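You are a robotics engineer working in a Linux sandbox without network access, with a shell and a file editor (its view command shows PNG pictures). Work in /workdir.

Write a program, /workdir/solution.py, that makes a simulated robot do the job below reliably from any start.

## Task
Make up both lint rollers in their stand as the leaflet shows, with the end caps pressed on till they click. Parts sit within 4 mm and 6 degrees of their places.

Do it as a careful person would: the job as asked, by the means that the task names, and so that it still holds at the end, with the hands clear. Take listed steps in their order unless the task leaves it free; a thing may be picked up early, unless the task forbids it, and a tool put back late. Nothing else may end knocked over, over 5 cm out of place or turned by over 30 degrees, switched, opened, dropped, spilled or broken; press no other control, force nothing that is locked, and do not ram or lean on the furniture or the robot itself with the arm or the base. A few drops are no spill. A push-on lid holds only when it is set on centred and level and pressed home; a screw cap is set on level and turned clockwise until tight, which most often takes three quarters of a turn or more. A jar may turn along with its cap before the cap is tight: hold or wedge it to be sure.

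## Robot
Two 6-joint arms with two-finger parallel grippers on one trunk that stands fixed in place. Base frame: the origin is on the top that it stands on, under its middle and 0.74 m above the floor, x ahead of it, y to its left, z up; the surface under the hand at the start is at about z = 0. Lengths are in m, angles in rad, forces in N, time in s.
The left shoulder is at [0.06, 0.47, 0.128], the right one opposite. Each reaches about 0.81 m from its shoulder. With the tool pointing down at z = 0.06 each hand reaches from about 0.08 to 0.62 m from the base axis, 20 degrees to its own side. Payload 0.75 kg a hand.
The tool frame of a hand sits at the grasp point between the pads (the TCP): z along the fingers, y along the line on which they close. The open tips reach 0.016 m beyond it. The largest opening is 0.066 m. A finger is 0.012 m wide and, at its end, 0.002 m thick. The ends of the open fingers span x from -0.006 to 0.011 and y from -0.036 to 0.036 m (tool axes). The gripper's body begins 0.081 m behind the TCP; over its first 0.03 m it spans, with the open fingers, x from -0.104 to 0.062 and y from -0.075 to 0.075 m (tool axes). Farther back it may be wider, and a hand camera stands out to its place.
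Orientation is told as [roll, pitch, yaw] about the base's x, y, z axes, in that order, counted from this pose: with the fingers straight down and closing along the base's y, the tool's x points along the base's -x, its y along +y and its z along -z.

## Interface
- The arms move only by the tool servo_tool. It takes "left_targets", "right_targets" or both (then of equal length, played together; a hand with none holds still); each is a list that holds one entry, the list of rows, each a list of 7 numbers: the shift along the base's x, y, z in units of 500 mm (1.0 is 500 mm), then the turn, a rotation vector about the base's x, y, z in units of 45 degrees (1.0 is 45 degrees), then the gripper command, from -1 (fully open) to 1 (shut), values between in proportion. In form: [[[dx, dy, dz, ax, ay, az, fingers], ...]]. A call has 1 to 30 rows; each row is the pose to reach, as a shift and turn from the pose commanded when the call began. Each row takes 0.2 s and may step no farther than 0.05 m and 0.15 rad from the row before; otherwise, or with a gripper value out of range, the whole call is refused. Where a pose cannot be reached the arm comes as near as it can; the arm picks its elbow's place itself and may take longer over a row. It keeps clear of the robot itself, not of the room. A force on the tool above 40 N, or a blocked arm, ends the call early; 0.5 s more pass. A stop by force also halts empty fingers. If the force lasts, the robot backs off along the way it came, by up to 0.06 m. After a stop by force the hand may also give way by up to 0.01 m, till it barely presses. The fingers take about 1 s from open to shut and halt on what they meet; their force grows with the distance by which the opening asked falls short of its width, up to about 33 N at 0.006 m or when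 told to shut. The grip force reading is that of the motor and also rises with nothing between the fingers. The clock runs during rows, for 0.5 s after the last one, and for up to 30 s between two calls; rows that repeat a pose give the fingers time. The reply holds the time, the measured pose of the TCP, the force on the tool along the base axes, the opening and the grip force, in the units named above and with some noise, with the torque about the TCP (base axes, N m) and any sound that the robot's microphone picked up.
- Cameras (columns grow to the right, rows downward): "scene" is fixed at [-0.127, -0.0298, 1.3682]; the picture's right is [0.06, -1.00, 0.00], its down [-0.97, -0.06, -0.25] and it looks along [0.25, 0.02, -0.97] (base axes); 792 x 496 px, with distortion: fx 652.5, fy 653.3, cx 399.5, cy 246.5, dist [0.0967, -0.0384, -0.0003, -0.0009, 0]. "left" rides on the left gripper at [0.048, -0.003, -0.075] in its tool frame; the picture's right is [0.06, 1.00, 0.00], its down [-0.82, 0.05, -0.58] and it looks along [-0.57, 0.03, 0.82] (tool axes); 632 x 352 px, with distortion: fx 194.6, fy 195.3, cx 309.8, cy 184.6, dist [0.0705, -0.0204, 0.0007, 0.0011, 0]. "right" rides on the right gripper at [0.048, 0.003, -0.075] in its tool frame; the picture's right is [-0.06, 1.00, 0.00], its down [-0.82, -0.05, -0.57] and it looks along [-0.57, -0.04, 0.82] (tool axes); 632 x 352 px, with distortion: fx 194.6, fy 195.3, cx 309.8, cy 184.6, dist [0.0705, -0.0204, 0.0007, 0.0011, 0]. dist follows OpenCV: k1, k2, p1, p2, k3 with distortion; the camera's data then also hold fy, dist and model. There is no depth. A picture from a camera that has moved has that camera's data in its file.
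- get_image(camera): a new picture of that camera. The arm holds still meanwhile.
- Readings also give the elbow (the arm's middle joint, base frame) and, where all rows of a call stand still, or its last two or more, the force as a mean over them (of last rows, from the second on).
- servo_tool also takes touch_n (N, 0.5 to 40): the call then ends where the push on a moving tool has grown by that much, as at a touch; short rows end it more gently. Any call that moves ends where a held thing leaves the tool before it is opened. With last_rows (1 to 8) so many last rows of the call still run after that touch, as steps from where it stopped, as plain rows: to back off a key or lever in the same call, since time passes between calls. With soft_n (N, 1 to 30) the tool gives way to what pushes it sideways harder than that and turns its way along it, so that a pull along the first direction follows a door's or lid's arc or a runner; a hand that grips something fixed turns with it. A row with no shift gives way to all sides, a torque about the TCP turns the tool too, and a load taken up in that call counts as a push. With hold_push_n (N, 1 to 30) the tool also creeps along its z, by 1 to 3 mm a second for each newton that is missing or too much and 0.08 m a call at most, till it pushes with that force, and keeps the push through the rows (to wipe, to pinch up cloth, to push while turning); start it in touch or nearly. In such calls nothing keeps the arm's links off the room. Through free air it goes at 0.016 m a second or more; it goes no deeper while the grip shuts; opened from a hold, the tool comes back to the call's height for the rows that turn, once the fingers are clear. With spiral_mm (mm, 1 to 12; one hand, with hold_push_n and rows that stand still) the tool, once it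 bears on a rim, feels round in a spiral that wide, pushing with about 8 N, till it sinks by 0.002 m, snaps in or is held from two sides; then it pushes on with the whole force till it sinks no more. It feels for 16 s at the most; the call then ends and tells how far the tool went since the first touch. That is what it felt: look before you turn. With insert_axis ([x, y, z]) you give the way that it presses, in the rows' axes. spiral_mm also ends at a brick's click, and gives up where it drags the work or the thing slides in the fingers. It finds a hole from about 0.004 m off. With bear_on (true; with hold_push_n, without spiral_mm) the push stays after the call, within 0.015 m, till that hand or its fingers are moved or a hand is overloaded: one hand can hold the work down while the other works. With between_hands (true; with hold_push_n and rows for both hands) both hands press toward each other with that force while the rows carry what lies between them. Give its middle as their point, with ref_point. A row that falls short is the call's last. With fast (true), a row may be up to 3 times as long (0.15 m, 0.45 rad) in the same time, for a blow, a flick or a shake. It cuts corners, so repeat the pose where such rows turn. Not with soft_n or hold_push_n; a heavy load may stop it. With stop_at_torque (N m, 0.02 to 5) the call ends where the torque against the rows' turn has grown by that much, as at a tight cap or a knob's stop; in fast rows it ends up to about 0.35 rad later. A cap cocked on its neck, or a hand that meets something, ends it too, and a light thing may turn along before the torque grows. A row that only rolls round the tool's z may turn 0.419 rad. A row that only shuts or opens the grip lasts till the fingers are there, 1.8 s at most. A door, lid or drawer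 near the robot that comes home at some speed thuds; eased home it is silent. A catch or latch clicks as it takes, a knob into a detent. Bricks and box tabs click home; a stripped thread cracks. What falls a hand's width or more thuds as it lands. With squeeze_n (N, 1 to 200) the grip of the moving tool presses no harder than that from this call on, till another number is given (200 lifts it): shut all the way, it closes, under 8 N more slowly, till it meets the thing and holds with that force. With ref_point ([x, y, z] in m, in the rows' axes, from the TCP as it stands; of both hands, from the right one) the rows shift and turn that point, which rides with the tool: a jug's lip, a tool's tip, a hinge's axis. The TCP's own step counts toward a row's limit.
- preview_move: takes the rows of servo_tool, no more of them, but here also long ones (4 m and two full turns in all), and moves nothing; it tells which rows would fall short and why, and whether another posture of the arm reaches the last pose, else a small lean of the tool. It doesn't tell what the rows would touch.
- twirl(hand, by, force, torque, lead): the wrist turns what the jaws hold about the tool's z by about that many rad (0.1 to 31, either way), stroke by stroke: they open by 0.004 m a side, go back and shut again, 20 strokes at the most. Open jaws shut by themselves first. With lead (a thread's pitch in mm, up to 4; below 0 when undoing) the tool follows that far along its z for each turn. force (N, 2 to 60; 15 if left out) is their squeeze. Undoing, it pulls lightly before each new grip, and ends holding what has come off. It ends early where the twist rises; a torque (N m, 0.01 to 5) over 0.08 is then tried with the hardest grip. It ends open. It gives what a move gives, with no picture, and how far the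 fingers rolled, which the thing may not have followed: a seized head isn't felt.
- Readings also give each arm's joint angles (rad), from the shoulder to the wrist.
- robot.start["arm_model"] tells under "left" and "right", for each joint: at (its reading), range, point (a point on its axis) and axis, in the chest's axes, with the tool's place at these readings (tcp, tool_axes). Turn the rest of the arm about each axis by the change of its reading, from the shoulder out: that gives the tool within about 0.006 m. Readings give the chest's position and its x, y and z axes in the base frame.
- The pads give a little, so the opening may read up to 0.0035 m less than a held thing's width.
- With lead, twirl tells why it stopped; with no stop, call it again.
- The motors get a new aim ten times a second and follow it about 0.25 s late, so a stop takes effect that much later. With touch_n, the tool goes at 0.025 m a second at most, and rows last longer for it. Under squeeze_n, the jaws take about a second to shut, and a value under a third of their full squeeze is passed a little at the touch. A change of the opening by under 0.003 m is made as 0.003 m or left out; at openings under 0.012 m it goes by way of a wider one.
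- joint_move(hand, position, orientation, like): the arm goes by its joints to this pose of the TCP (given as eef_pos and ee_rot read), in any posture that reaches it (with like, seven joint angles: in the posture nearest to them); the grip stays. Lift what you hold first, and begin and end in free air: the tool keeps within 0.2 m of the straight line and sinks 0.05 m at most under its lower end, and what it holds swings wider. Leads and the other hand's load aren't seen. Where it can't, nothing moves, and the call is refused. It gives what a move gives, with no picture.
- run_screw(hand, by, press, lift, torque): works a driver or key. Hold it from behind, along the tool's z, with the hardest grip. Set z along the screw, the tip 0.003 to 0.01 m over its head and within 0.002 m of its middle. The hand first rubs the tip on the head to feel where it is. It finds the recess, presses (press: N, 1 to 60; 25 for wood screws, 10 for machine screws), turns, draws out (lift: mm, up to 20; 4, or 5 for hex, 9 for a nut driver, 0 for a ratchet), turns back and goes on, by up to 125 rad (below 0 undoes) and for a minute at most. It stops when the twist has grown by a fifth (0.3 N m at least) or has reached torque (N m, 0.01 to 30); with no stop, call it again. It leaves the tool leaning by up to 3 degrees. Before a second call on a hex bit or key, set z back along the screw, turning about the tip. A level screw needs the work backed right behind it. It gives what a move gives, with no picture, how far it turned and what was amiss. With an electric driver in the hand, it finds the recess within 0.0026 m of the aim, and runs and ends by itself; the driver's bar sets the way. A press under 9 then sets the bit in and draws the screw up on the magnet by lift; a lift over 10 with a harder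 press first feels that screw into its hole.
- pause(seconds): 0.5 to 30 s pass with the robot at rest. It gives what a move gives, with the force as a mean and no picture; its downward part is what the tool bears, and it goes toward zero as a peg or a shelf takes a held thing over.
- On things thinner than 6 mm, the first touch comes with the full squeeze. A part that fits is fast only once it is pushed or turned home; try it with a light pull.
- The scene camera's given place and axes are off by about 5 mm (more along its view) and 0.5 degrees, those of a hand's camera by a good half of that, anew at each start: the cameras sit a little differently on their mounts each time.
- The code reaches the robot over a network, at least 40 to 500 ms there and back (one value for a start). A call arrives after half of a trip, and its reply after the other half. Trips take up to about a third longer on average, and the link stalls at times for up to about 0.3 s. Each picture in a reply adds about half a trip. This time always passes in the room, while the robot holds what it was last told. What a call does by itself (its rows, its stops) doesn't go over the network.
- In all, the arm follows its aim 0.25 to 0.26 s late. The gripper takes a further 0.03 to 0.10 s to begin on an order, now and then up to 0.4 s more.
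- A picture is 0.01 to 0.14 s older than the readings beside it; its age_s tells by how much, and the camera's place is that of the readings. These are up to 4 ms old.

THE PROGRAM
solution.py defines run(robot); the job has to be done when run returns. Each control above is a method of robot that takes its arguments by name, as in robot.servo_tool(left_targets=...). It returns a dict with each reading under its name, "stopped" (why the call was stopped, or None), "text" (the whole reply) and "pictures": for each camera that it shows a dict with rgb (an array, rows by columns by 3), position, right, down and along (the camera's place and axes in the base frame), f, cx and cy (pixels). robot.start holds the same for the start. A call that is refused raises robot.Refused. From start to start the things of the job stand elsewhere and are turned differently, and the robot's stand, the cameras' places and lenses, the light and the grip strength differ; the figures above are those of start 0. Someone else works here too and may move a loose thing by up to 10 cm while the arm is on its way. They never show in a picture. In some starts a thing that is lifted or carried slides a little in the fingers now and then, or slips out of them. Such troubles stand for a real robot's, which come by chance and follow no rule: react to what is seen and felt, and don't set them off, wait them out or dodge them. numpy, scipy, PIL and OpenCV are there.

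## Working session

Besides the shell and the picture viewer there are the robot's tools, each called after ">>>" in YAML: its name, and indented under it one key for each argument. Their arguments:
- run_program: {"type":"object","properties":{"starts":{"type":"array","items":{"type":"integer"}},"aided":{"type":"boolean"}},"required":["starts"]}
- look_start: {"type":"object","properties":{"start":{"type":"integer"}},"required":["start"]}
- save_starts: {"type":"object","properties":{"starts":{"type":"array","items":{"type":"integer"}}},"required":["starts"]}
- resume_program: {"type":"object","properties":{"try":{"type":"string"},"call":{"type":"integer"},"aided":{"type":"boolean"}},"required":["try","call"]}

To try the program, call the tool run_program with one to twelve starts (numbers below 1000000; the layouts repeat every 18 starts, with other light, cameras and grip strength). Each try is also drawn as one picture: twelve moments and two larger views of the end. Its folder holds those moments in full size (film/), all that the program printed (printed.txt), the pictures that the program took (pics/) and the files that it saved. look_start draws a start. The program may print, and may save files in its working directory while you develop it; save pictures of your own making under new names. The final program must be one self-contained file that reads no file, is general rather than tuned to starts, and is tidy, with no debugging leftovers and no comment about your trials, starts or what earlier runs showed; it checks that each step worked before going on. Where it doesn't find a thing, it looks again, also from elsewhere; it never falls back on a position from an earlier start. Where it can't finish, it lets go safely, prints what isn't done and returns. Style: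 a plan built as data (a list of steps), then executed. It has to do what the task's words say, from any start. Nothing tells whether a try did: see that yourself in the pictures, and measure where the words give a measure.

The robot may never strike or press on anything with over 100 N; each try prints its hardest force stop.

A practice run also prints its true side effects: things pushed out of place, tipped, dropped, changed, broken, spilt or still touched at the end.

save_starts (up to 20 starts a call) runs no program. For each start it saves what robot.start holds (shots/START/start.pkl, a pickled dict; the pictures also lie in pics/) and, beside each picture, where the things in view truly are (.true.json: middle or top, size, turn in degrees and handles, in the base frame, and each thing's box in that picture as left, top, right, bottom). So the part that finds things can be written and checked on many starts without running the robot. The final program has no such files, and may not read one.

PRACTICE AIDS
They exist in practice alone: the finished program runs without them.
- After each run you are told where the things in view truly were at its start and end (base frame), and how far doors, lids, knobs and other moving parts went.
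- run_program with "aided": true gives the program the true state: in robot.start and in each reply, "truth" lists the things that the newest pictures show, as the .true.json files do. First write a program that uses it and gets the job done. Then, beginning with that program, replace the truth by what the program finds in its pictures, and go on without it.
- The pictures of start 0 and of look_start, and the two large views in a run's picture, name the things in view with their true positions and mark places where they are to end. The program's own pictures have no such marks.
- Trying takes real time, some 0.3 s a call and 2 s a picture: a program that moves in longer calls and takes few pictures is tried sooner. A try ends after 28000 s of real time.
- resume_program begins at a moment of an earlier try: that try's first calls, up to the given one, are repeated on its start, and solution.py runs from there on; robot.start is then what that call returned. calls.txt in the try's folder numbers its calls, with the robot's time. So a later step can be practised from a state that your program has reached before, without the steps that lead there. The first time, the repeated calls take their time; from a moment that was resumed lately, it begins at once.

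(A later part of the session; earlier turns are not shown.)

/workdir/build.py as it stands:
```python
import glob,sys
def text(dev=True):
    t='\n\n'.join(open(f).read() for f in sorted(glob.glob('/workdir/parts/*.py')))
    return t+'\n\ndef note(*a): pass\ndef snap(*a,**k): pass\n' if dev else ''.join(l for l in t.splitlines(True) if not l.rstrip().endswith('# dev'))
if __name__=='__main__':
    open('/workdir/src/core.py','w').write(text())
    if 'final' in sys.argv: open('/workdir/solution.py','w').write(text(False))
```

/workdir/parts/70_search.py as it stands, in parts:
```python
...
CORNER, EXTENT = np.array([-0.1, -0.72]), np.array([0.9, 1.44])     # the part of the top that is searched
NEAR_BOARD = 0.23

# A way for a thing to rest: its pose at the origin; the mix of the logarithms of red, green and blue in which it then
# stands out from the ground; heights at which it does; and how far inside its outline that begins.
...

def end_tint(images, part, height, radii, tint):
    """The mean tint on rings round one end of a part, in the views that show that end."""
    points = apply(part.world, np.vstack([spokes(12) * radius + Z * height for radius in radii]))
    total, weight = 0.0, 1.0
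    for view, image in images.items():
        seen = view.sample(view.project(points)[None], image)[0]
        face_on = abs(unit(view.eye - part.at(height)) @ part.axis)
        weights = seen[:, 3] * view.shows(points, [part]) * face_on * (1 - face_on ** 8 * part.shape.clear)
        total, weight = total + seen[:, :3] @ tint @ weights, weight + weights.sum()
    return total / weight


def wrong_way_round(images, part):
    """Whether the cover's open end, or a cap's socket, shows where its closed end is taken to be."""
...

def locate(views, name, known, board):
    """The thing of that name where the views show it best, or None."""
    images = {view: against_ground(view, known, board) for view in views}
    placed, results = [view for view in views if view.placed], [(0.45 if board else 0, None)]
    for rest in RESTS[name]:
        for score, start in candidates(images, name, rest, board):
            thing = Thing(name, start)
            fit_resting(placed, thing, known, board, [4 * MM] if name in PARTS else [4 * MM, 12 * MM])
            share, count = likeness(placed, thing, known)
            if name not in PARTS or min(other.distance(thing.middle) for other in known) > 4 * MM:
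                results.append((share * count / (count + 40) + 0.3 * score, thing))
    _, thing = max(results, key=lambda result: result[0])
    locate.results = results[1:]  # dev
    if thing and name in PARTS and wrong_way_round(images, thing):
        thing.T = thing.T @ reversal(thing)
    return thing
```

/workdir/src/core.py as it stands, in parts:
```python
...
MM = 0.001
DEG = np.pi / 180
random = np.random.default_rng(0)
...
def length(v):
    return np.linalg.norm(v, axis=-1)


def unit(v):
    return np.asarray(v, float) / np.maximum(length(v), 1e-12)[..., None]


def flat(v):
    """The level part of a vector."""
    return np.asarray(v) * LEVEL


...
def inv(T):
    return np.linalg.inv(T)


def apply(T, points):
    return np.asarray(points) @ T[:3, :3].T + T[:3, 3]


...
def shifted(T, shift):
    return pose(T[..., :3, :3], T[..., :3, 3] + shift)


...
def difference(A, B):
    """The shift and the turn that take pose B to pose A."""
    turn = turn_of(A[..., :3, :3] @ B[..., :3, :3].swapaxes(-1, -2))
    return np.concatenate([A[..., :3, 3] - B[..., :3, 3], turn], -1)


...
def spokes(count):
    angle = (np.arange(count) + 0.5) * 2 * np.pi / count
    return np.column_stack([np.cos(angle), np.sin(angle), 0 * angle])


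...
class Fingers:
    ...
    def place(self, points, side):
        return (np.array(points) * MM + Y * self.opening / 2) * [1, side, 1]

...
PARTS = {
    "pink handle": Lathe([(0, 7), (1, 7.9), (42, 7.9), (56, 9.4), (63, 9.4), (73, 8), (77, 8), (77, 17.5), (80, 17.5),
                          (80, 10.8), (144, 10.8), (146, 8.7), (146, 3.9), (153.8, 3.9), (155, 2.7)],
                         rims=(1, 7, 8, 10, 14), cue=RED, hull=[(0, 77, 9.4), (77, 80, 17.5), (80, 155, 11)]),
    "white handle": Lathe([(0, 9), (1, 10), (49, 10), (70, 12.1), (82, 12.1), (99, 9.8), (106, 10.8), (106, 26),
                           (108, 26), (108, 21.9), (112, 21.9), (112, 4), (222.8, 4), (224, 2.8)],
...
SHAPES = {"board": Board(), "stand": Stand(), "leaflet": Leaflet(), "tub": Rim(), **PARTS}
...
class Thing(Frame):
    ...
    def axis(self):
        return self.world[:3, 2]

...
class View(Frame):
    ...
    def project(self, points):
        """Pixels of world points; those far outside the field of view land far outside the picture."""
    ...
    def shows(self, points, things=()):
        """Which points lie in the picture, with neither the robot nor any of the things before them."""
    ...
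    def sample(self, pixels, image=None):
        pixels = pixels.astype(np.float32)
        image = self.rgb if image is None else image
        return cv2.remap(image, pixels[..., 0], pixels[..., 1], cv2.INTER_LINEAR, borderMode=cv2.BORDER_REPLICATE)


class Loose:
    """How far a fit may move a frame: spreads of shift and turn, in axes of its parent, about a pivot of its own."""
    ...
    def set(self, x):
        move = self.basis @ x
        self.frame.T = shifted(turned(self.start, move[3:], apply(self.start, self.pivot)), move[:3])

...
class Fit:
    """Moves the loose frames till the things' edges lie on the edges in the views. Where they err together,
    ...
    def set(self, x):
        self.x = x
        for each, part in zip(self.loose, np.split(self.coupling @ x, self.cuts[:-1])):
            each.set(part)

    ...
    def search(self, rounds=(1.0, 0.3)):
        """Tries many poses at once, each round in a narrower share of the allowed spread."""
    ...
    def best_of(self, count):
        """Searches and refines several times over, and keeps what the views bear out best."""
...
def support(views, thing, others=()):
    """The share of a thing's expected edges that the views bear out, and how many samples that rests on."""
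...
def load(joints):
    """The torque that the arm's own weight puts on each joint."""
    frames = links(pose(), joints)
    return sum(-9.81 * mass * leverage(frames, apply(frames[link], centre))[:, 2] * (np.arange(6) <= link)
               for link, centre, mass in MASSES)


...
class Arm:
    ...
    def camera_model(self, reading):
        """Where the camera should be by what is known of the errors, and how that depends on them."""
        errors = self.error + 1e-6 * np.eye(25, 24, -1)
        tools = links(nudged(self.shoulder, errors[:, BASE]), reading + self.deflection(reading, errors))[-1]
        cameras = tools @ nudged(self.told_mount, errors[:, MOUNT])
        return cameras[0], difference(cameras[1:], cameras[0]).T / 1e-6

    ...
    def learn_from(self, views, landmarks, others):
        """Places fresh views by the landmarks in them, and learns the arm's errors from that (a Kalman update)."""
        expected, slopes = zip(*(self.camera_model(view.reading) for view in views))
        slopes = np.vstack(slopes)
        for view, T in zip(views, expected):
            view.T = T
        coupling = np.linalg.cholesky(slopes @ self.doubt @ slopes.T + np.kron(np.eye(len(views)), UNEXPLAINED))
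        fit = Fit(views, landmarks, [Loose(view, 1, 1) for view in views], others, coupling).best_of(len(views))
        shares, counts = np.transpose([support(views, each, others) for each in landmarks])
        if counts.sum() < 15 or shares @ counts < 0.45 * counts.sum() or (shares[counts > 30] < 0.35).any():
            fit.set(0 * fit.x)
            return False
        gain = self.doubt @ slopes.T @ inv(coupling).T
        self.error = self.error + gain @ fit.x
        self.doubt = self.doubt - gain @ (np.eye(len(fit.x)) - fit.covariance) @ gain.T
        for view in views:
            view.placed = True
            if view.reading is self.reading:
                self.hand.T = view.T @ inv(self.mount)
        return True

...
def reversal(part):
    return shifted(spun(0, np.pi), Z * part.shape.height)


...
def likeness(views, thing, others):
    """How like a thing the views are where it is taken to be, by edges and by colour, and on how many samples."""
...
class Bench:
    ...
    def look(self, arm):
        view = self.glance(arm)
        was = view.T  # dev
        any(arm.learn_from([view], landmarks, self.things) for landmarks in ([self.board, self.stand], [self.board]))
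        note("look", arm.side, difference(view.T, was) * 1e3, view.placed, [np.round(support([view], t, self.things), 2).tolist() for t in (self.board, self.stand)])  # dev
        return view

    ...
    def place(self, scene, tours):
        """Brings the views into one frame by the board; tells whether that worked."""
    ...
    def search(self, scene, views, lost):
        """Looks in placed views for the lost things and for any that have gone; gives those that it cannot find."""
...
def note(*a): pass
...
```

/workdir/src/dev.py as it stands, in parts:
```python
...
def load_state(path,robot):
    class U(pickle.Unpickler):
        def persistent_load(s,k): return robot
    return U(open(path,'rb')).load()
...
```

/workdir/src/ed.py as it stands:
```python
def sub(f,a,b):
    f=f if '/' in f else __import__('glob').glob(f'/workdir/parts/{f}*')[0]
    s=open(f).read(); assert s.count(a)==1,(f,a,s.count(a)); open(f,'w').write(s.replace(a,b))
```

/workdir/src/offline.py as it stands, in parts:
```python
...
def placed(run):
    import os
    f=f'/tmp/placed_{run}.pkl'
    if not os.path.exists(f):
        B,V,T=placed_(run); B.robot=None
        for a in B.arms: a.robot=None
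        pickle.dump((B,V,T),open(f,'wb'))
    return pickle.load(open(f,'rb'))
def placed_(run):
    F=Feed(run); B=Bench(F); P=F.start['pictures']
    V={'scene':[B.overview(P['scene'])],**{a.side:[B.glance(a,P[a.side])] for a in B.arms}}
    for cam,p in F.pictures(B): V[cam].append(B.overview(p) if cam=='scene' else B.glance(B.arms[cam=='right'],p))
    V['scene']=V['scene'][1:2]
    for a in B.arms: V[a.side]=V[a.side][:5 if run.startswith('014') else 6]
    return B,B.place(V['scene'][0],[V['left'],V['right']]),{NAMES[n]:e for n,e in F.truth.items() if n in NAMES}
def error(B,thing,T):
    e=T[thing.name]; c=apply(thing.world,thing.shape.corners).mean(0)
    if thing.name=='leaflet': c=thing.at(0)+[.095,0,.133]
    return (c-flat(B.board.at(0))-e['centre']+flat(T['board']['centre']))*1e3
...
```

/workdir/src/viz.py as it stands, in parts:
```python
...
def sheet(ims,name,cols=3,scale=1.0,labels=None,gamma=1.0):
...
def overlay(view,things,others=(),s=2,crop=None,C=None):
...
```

View /workdir/pics/a.png

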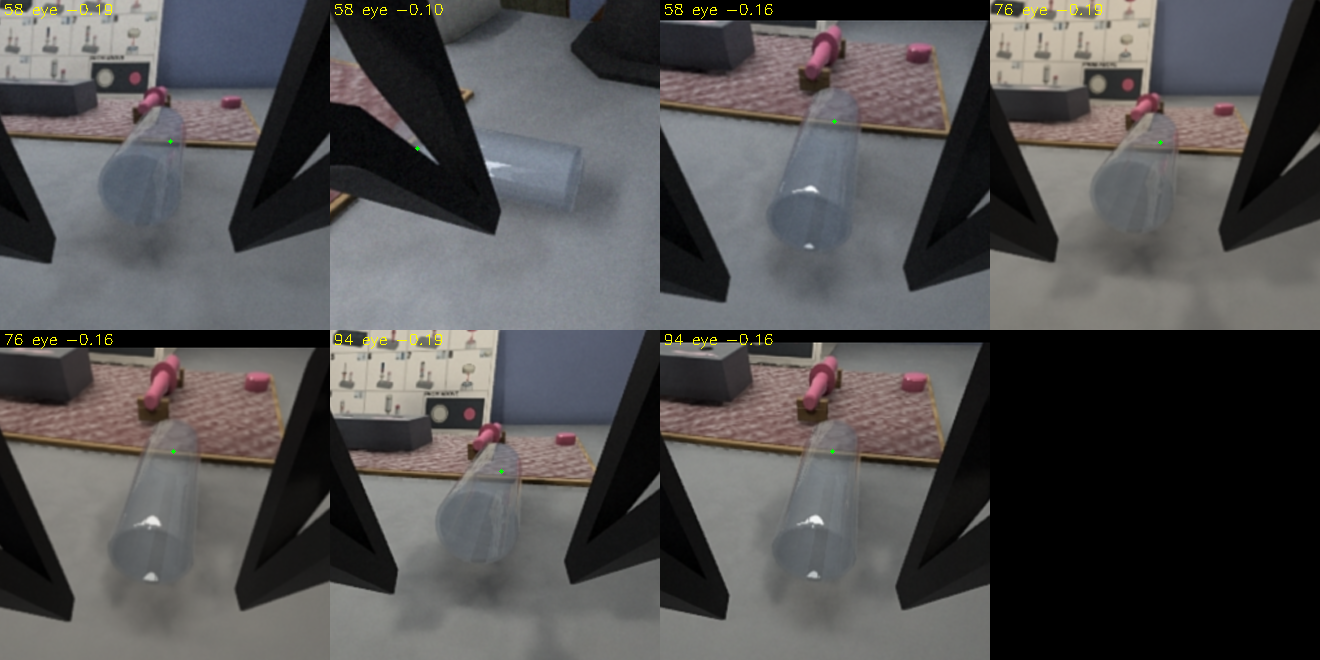

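```bash
cd /workdir && grep -h look runs/017_start*/out.txt | cut -c1-160; cat > t46.py <<'E'
import sys,time,glob; sys.path.insert(0,'/workdir/src')
from offline import *; import viz
np.set_printoptions(precision=2)
ims=[]
for r in sorted(glob.glob('runs/017*')):
    B,V=dev.load_state(r+'/views.pkl',None); B0=dev.load_state(r+'/state.pkl',None); a=B0.arms[1]; v=V[0]
    T,S=a.camera_model(v.reading); print(v.reading, np.sqrt(np.diag(S@a.doubt@S.T))*1e3); v.T=T
    ims.append(viz.overlay(v,list(B.found.values()),B.things,s=2)[::-1,::-1][:,300:950])
    Fit([v],list(B.found.values()),[Loose(v,4*MM,2*DEG)],B.things).best_of(5); print(difference(v.T,T)*1e3,[round(support([v],t,B.things)[0],2) for t in B.found.values()])
    ims.append(viz.overlay(v,list(B.found.values()),B.things,s=2)[::-1,::-1][:,300:950])
viz.sheet(ims[:4],'a',2,scale=.9)
E
python3 t46.py
```

```text
43 look right [-0.6  3.2  3.9  1.9 -7.  -0. ] True [[0.54, 45.0], [0.25, 185.0]]
52 look left [ 0.  0.  0.  0.  0.  0.] False [[0.94, 12.0], [0.0, 0.0]]
61 look right [ 2.6 -6.2 -5.1 -5.9  3.2 -4.7] True [[0.49, 51.0], [0.65, 22.0]]
69 look left [-1.2  0.1  0.   0.7  2.1  1. ] True [[0.87, 29.0], [0.0, 0.0]]
78 look right [ 2.2  1.  -1.4 -2.2 -3.8 -1.2] True [[0.91, 39.0], [0.0, 0.0]]
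86 look left [ 0.2  0.1  0.1 -0.1 -0.2  1.1] True [[0.91, 26.0], [0.0, 0.0]]
93 look right [-0.6 -0.2  0.2 -0.1  0.6 -0.4] True [[0.95, 47.0], [0.0, 0.0]]
45 look right [ 0.  0.  0.  0.  0.  0.] False [[0.18, 43.0], [0.3, 168.0]]
47 look right [ 2.5 -4.2 -2.8 -5.3 -0.7 -4.5] True [[0.48, 48.0], [0.74, 36.0]]
54 look left [-0.5  0.  -0.3  0.5  0.8  0. ] True [[0.73, 21.0], [0.0, 0.0]]
62 look right [ 0.8  0.4 -0.5 -0.7 -1.2 -0.1] True [[0.93, 45.0], [0.0, 0.0]]
71 look left [-0.2  0.   0.1 -0.1  0.2  0.2] True [[0.81, 26.0], [0.0, 0.0]]
79 look right [-0.  -0.2  0.1 -0.9  0.2 -0.9] True [[0.96, 47.0], [0.0, 0.0]]
44 look right [ 0.  0.  0.  0.  0.  0.] False [[0.2, 45.0], [0.28, 168.0]]
46 look right [ 1.7 -2.6 -2.1 -4.9  0.8 -3.2] True [[0.51, 50.0], [0.79, 88.0]]
54 look left [-0.8  0.2  0.2 -0.2  0.6  1.6] True [[0.83, 28.0], [0.0, 0.0]]
62 look right [ 0.1  0.3 -0.4 -0.7 -0.6 -1.4] True [[0.93, 45.0], [0.0, 0.0]]
71 look left [-0.3  0.1 -0.3  0.8  0.4  0.6] True [[0.87, 29.0], [0.0, 0.0]]
79 look right [ 0.1  0.   0.  -0.2 -0.2 -0.4] True [[0.96, 47.0], [0.0, 0.0]]
[ 2.04 -0.02  2.3  -0.49  1.03  2.05] [ 2.3   3.73  2.57  6.57  6.77  5.05]
[ 1.69 -4.59 -1.66 -4.36  0.78 -1.88] [0.16, 0.55, 0.74, 0.0, 0.0, 0.7, 0.67, 0.0, 0.0, 0.0, 0.0, 0.32]
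[ 2.01 -0.02  2.31 -0.5   1.01  2.04] [ 2.35  3.71  2.74  6.95  7.02  5.17]
[ 2.88 -5.73 -1.96 -5.9   1.6   0.51] [0.17, 0.52, 0.77, 0.0, 0.0, 0.64, 0.72, 0.0, 0.0, 0.0, 0.0, 0.32]
[ 2.02 -0.02  2.3  -0.5   1.02  2.04] [ 2.27  3.66  2.53  6.42  6.55  5.03]
[ 0.3  -3.44 -4.1  -5.39 -5.46 -0.12] [0.3, 0.54, 0.76, 0.0, 0.0, 0.69, 0.72, 0.0, 0.0, 0.0, 0.0, 0.44]
```

View /workdir/pics/a.png

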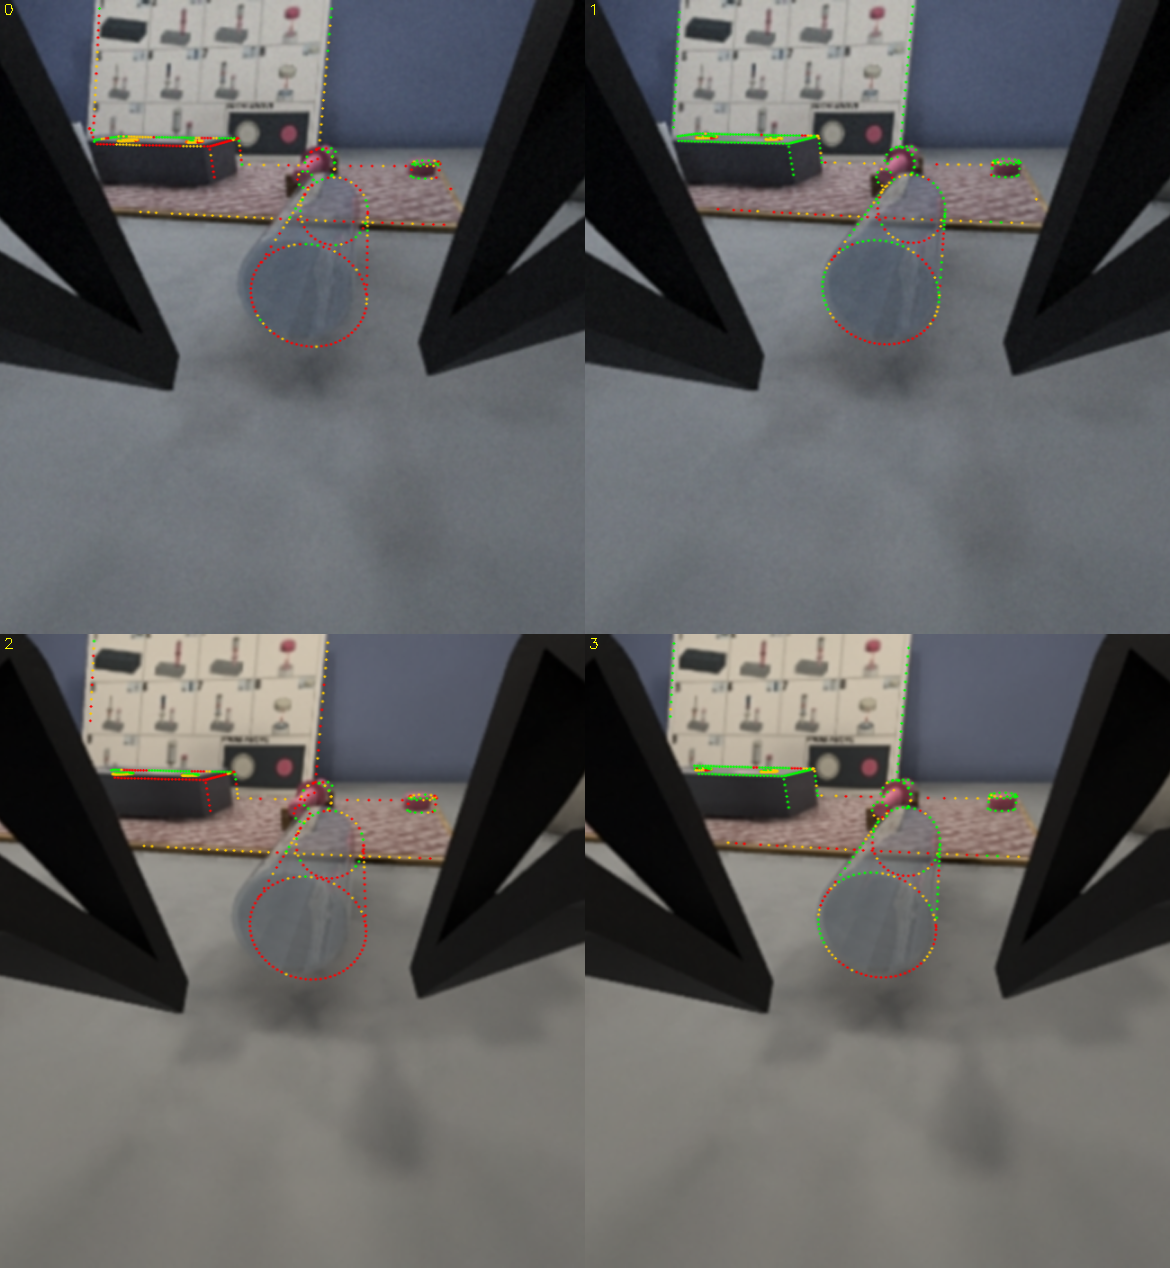

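```bash
cd /workdir && python3 - <<'E'
import sys; sys.path.insert(0,'src')
from ed import sub
sub('50','''        if counts.sum() < 15 or shares @ counts < 0.45 * counts.sum() or (shares[counts > 30] < 0.35).any():''','''        if counts[shares > 0.45].sum() < max(15, 0.4 * counts.sum()):''')
sub('75','''        any(arm.learn_from([view], landmarks, self.things) for landmarks in ([self.board, self.stand], [self.board]))
''','''        landmarks = [thing for name, thing in self.found.items() if not thing.parent and name not in ("tub", "cover")]
        if not arm.learn_from([view], landmarks, self.things):
            arm.learn_from([view], [thing for thing in landmarks if thing is not self.stand], self.things)
''')
s=open('parts/70_search.py').read()
a,b=s.index('def end_tint('),s.index('def locate(')
s=s[:a]+'''def light_step(view, part, here, there, others):
    """How much lighter a view is at some points of a part than at others; NaN where it does not show them."""
    here, there = apply(part.world, here), apply(part.world, there)
    seen = view.shows(here, others) & view.shows(there, others)
    if seen.sum() < 4:
        return np.nan
    here, there = (np.log(view.sample(view.project(points[seen])[None]).mean(-1) + 12) for points in (here, there))
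    return np.median(here - there)


def closedness(views, part, height, others):
    """Whether an end of the cover or of a cap looks closed (above 0) or open (below 0). A cap's open end has a dark
    socket. The cover's closed end is lighter than its wall when it faces up, and darker when it faces sideways."""
    votes, end, outward = [0.0], Z * height, 1 if height else -1
    for view in views:
        eye = apply(inv(part.world), view.eye) - end
        if part.shape.clear:
            near = spokes(36)[spokes(36) @ unit(flat(eye)) > 0.6]
            step = light_step(view, part, end + near * 0.013, end + near * 0.037, others)
            vote = (step if outward * part.axis[2] > 0.7 else -step) - 0.075
        else:
            vote = light_step(view, part, end + spokes(12) * 0.0015, end + spokes(12) * 0.01, others) + 0.12
        if outward * unit(eye)[2] > 0.45 and np.isfinite(vote):
            votes.append(np.clip(vote, -0.1, 0.1) / length(eye))
    note("closedness", part.name, height, np.array(votes) * 100)  # dev
    return sum(votes)


def turn_right_way(views, part, others):
    """Takes the end of a part that looks closed for its top."""
    others = [other for other in others if other is not part]
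    if closedness(views, part, 0, others) > closedness(views, part, part.shape.height, others):
        part.T = part.T @ reversal(part)


'''+s[b:]
s=s.replace('''    if thing and name in PARTS and wrong_way_round(images, thing):
        thing.T = thing.T @ reversal(thing)
''','''    if thing and name in ONE_END_CLOSED:
        turn_right_way(placed, thing, known)
''').replace('NEAR_BOARD = 0.23\n','NEAR_BOARD = 0.23\nONE_END_CLOSED = ("pink cap", "white cap", "cover")\n')
open('parts/70_search.py','w').write(s)
s=open('src/offline.py').read()
s=s.replace("    return B,B.place(V['scene'][0],[V['left'],V['right']]),","    B.place(V['scene'][0],[V['left'],V['right']])\n    return B,sum(V.values(),[]),")
open('src/offline.py','w').write(s)
E
python3 build.py; rm /tmp/placed_*; cat > t47.py <<'E'
import sys,time; sys.path.insert(0,'/workdir/src')
from offline import *
from multiprocessing import Pool
cv2.setNumThreads(1)
def one(run):
    B,V,T=placed(run); miss=B.search(V[0],V,set(SHAPES)-{'board'}); pickle.dump((B,V,T),open(f'/tmp/found_{run}.pkl','wb'))
    print(run,miss,[round(length(error(B,t,T)[:2])) for t in B.found.values()],[round(B.found[n].axis[2],2) for n in ONE_END_CLOSED if n in B.found],flush=True)
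if __name__=='__main__': Pool(2).map(one,[r.split('/')[-1] for r in sys.argv[1:]],1)
E
export OMP_NUM_THREADS=1 OPENBLAS_NUM_THREADS=1; time python3 t47.py runs/01[456]_*
```

```text
014_start20 set() [0, 1, 2, 4, 2, 2, 2, 2, 2, 2, 3, 2] [1.0, 0.96, 1.0]
014_start19 set() [0, 0, 2, 5, 1, 1, 1, 2, 2, 2, 1, 1] [0.97, 1.0, 1.0]
014_start22 set() [0, 1, 4, 6, 3, 3, 4, 3, 2, 2, 3, 4] [1.0, 1.0, -0.0]
014_start24 set() [0, 1, 2, 1, 1, 1, 1, 1, 2, 1, 0, 1] [1.0, 1.0, 1.0]
014_start28 set() [0, 1, 0, 3, 1, 0, 1, 1, 2, 1, 1, 1] [1.0, 0.98, 1.0]
014_start27 set() [0, 0, 5, 5, 1, 2, 2, 1, 2, 2, 4, 2] [1.0, 0.96, 1.0]
015_start23 set() [0, 2, 1, 3, 1, 2, 1, 2, 2, 4, 2, 3] [1.0, 1.0, 1.0]
015_start21 set() [0, 0, 3, 3, 2, 2, 2, 2, 2, 2, 2, 2] [1.0, 1.0, 1.0]
016_start26 set() [0, 0, 1, 3, 1, 1, 1, 0, 0, 1, 1, 1] [0.97, 0.97, 1.0]
016_start25 set() [0, 0, 2, 2, 2, 1, 1, 1, 1, 2, 0, 1] [1.0, 0.97, 1.0]
016_start29 set() [0, 1, 0, 2, 1, 1, 1, 1, 1, 1, 0, 1] [0.98, 1.0, 1.0]
016_start30 set() [0, 1, 1, 4, 1, 0, 2, 1, 1, 1, 0, 2] [1.0, 1.0, 1.0]
016_start31 set() [0, 0, 4, 4, 3, 0, 1, 1, 2, 1, 1, 1] [1.0, 1.0, 1.0]
016_start32 set() [0, 0, 1, 7, 2, 2, 3, 2, 4, 3, 1, 1] [1.0, 1.0, 1.0]
016_start33 set() [0, 0, 1, 3, 2, 2, 2, 1, 1, 2, 2, 2] [1.0, 1.0, 1.0]
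016_start34 set() [0, 0, 5, 5, 0, 2, 2, 1, 1, 3, 2, 3] [1.0, 1.0, 1.0]
016_start35 set() [0, 1, 2, 6, 3, 1, 2, 1, 0, 2, 3, 4] [1.0, 1.0, 1.0]
016_start40 set() [0, 1, 1, 5, 3, 1, 3, 1, 3, 1, 2, 4] [1.0, 1.0, 0.0]
real	7m22.303s
user	14m3.639s
sys	0m23.294s
```

```bash
cd /workdir
cat > t48.py <<'E'
import sys,time,glob; sys.path.insert(0,'/workdir/src')
from offline import *
np.set_printoptions(precision=2)
R={}
for f in sorted(glob.glob('/tmp/found_*')):
    B,V,T=pickle.load(open(f,'rb'))
    for n,t in list(B.found.items())[1:]:
        for kind,vs in (('scene',V[:1]),('hand',V[2:3]),('hand',V[-2:-1])):
            s,c=likeness(vs,t,B.things)
            if c>20: R.setdefault((n,kind),[[],[],[]])[0].append(s); R[n,kind][2].append(c)
            for k in range(2):
                u=Thing(n,shifted(t.T,spokes(7)[random.integers(7)]*random.uniform(.03,.1))); s,c=likeness(vs,u,B.things)
                if c>20: R.setdefault((n,kind),[[],[],[]])[1].append(s)
for k,(a,b,c) in sorted(R.items(),key=lambda x:x[0][1]): print('%-13s %s'%k,len(a),'true',np.percentile(a,[0,10,50]),'gone',np.percentile(b,[50,90,100]),'n',np.median(c))
E
python3 t48.py
```

```text
stand         hand 24 true [ 0.57  0.65  0.82] gone [ 0.12  0.24  0.28] n 135.5
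leaflet       hand 31 true [ 0.63  0.65  0.76] gone [ 0.11  0.21  0.46] n 82.0
tub           hand 5 true [ 0.38  0.46  0.77] gone [ 0.16  0.38  0.42] n 29.0
spool         hand 13 true [ 0.57  0.62  0.7 ] gone [ 0.1   0.2   0.46] n 38.0
pink handle   hand 17 true [ 0.54  0.55  0.67] gone [ 0.15  0.28  0.3 ] n 66.0
pink cap      hand 8 true [ 0.53  0.54  0.62] gone [ 0.06  0.13  0.27] n 37.5
white handle  hand 24 true [ 0.53  0.6   0.7 ] gone [ 0.14  0.35  0.84] n 54.5
short roll    hand 10 true [ 0.51  0.61  0.71] gone [ 0.1   0.22  0.28] n 49.0
cover         hand 11 true [ 0.43  0.47  0.53] gone [ 0.09  0.2   0.24] n 51.0
long roll     hand 15 true [ 0.53  0.58  0.7 ] gone [ 0.13  0.19  0.24] n 44.0
white cap     hand 11 true [ 0.52  0.52  0.62] gone [ 0.12  0.25  0.36] n 27.0
stand         scene 17 true [ 0.76  0.81  0.86] gone [ 0.16  0.27  0.29] n 208.0
leaflet       scene 18 true [ 0.62  0.67  0.81] gone [ 0.13  0.23  0.39] n 97.0
spool         scene 17 true [ 0.56  0.67  0.8 ] gone [ 0.1   0.24  0.51] n 44.0
pink handle   scene 15 true [ 0.44  0.56  0.67] gone [ 0.18  0.32  0.33] n 74.0
pink cap      scene 13 true [ 0.41  0.55  0.67] gone [ 0.09  0.22  0.34] n 42.0
white handle  scene 17 true [ 0.63  0.73  0.78] gone [ 0.19  0.38  0.42] n 100.0
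long roll     scene 18 true [ 0.61  0.67  0.74] gone [ 0.14  0.2   0.28] n 53.5
short roll    scene 17 true [ 0.73  0.75  0.8 ] gone [ 0.15  0.28  0.36] n 48.0
white cap     scene 15 true [ 0.47  0.61  0.68] gone [ 0.12  0.2   0.35] n 45.0
tub           scene 14 true [ 0.74  0.78  0.83] gone [ 0.14  0.27  0.49] n 78.0
cover         scene 13 true [ 0.5   0.59  0.63] gone [ 0.16  0.26  0.3 ] n 64.0
```

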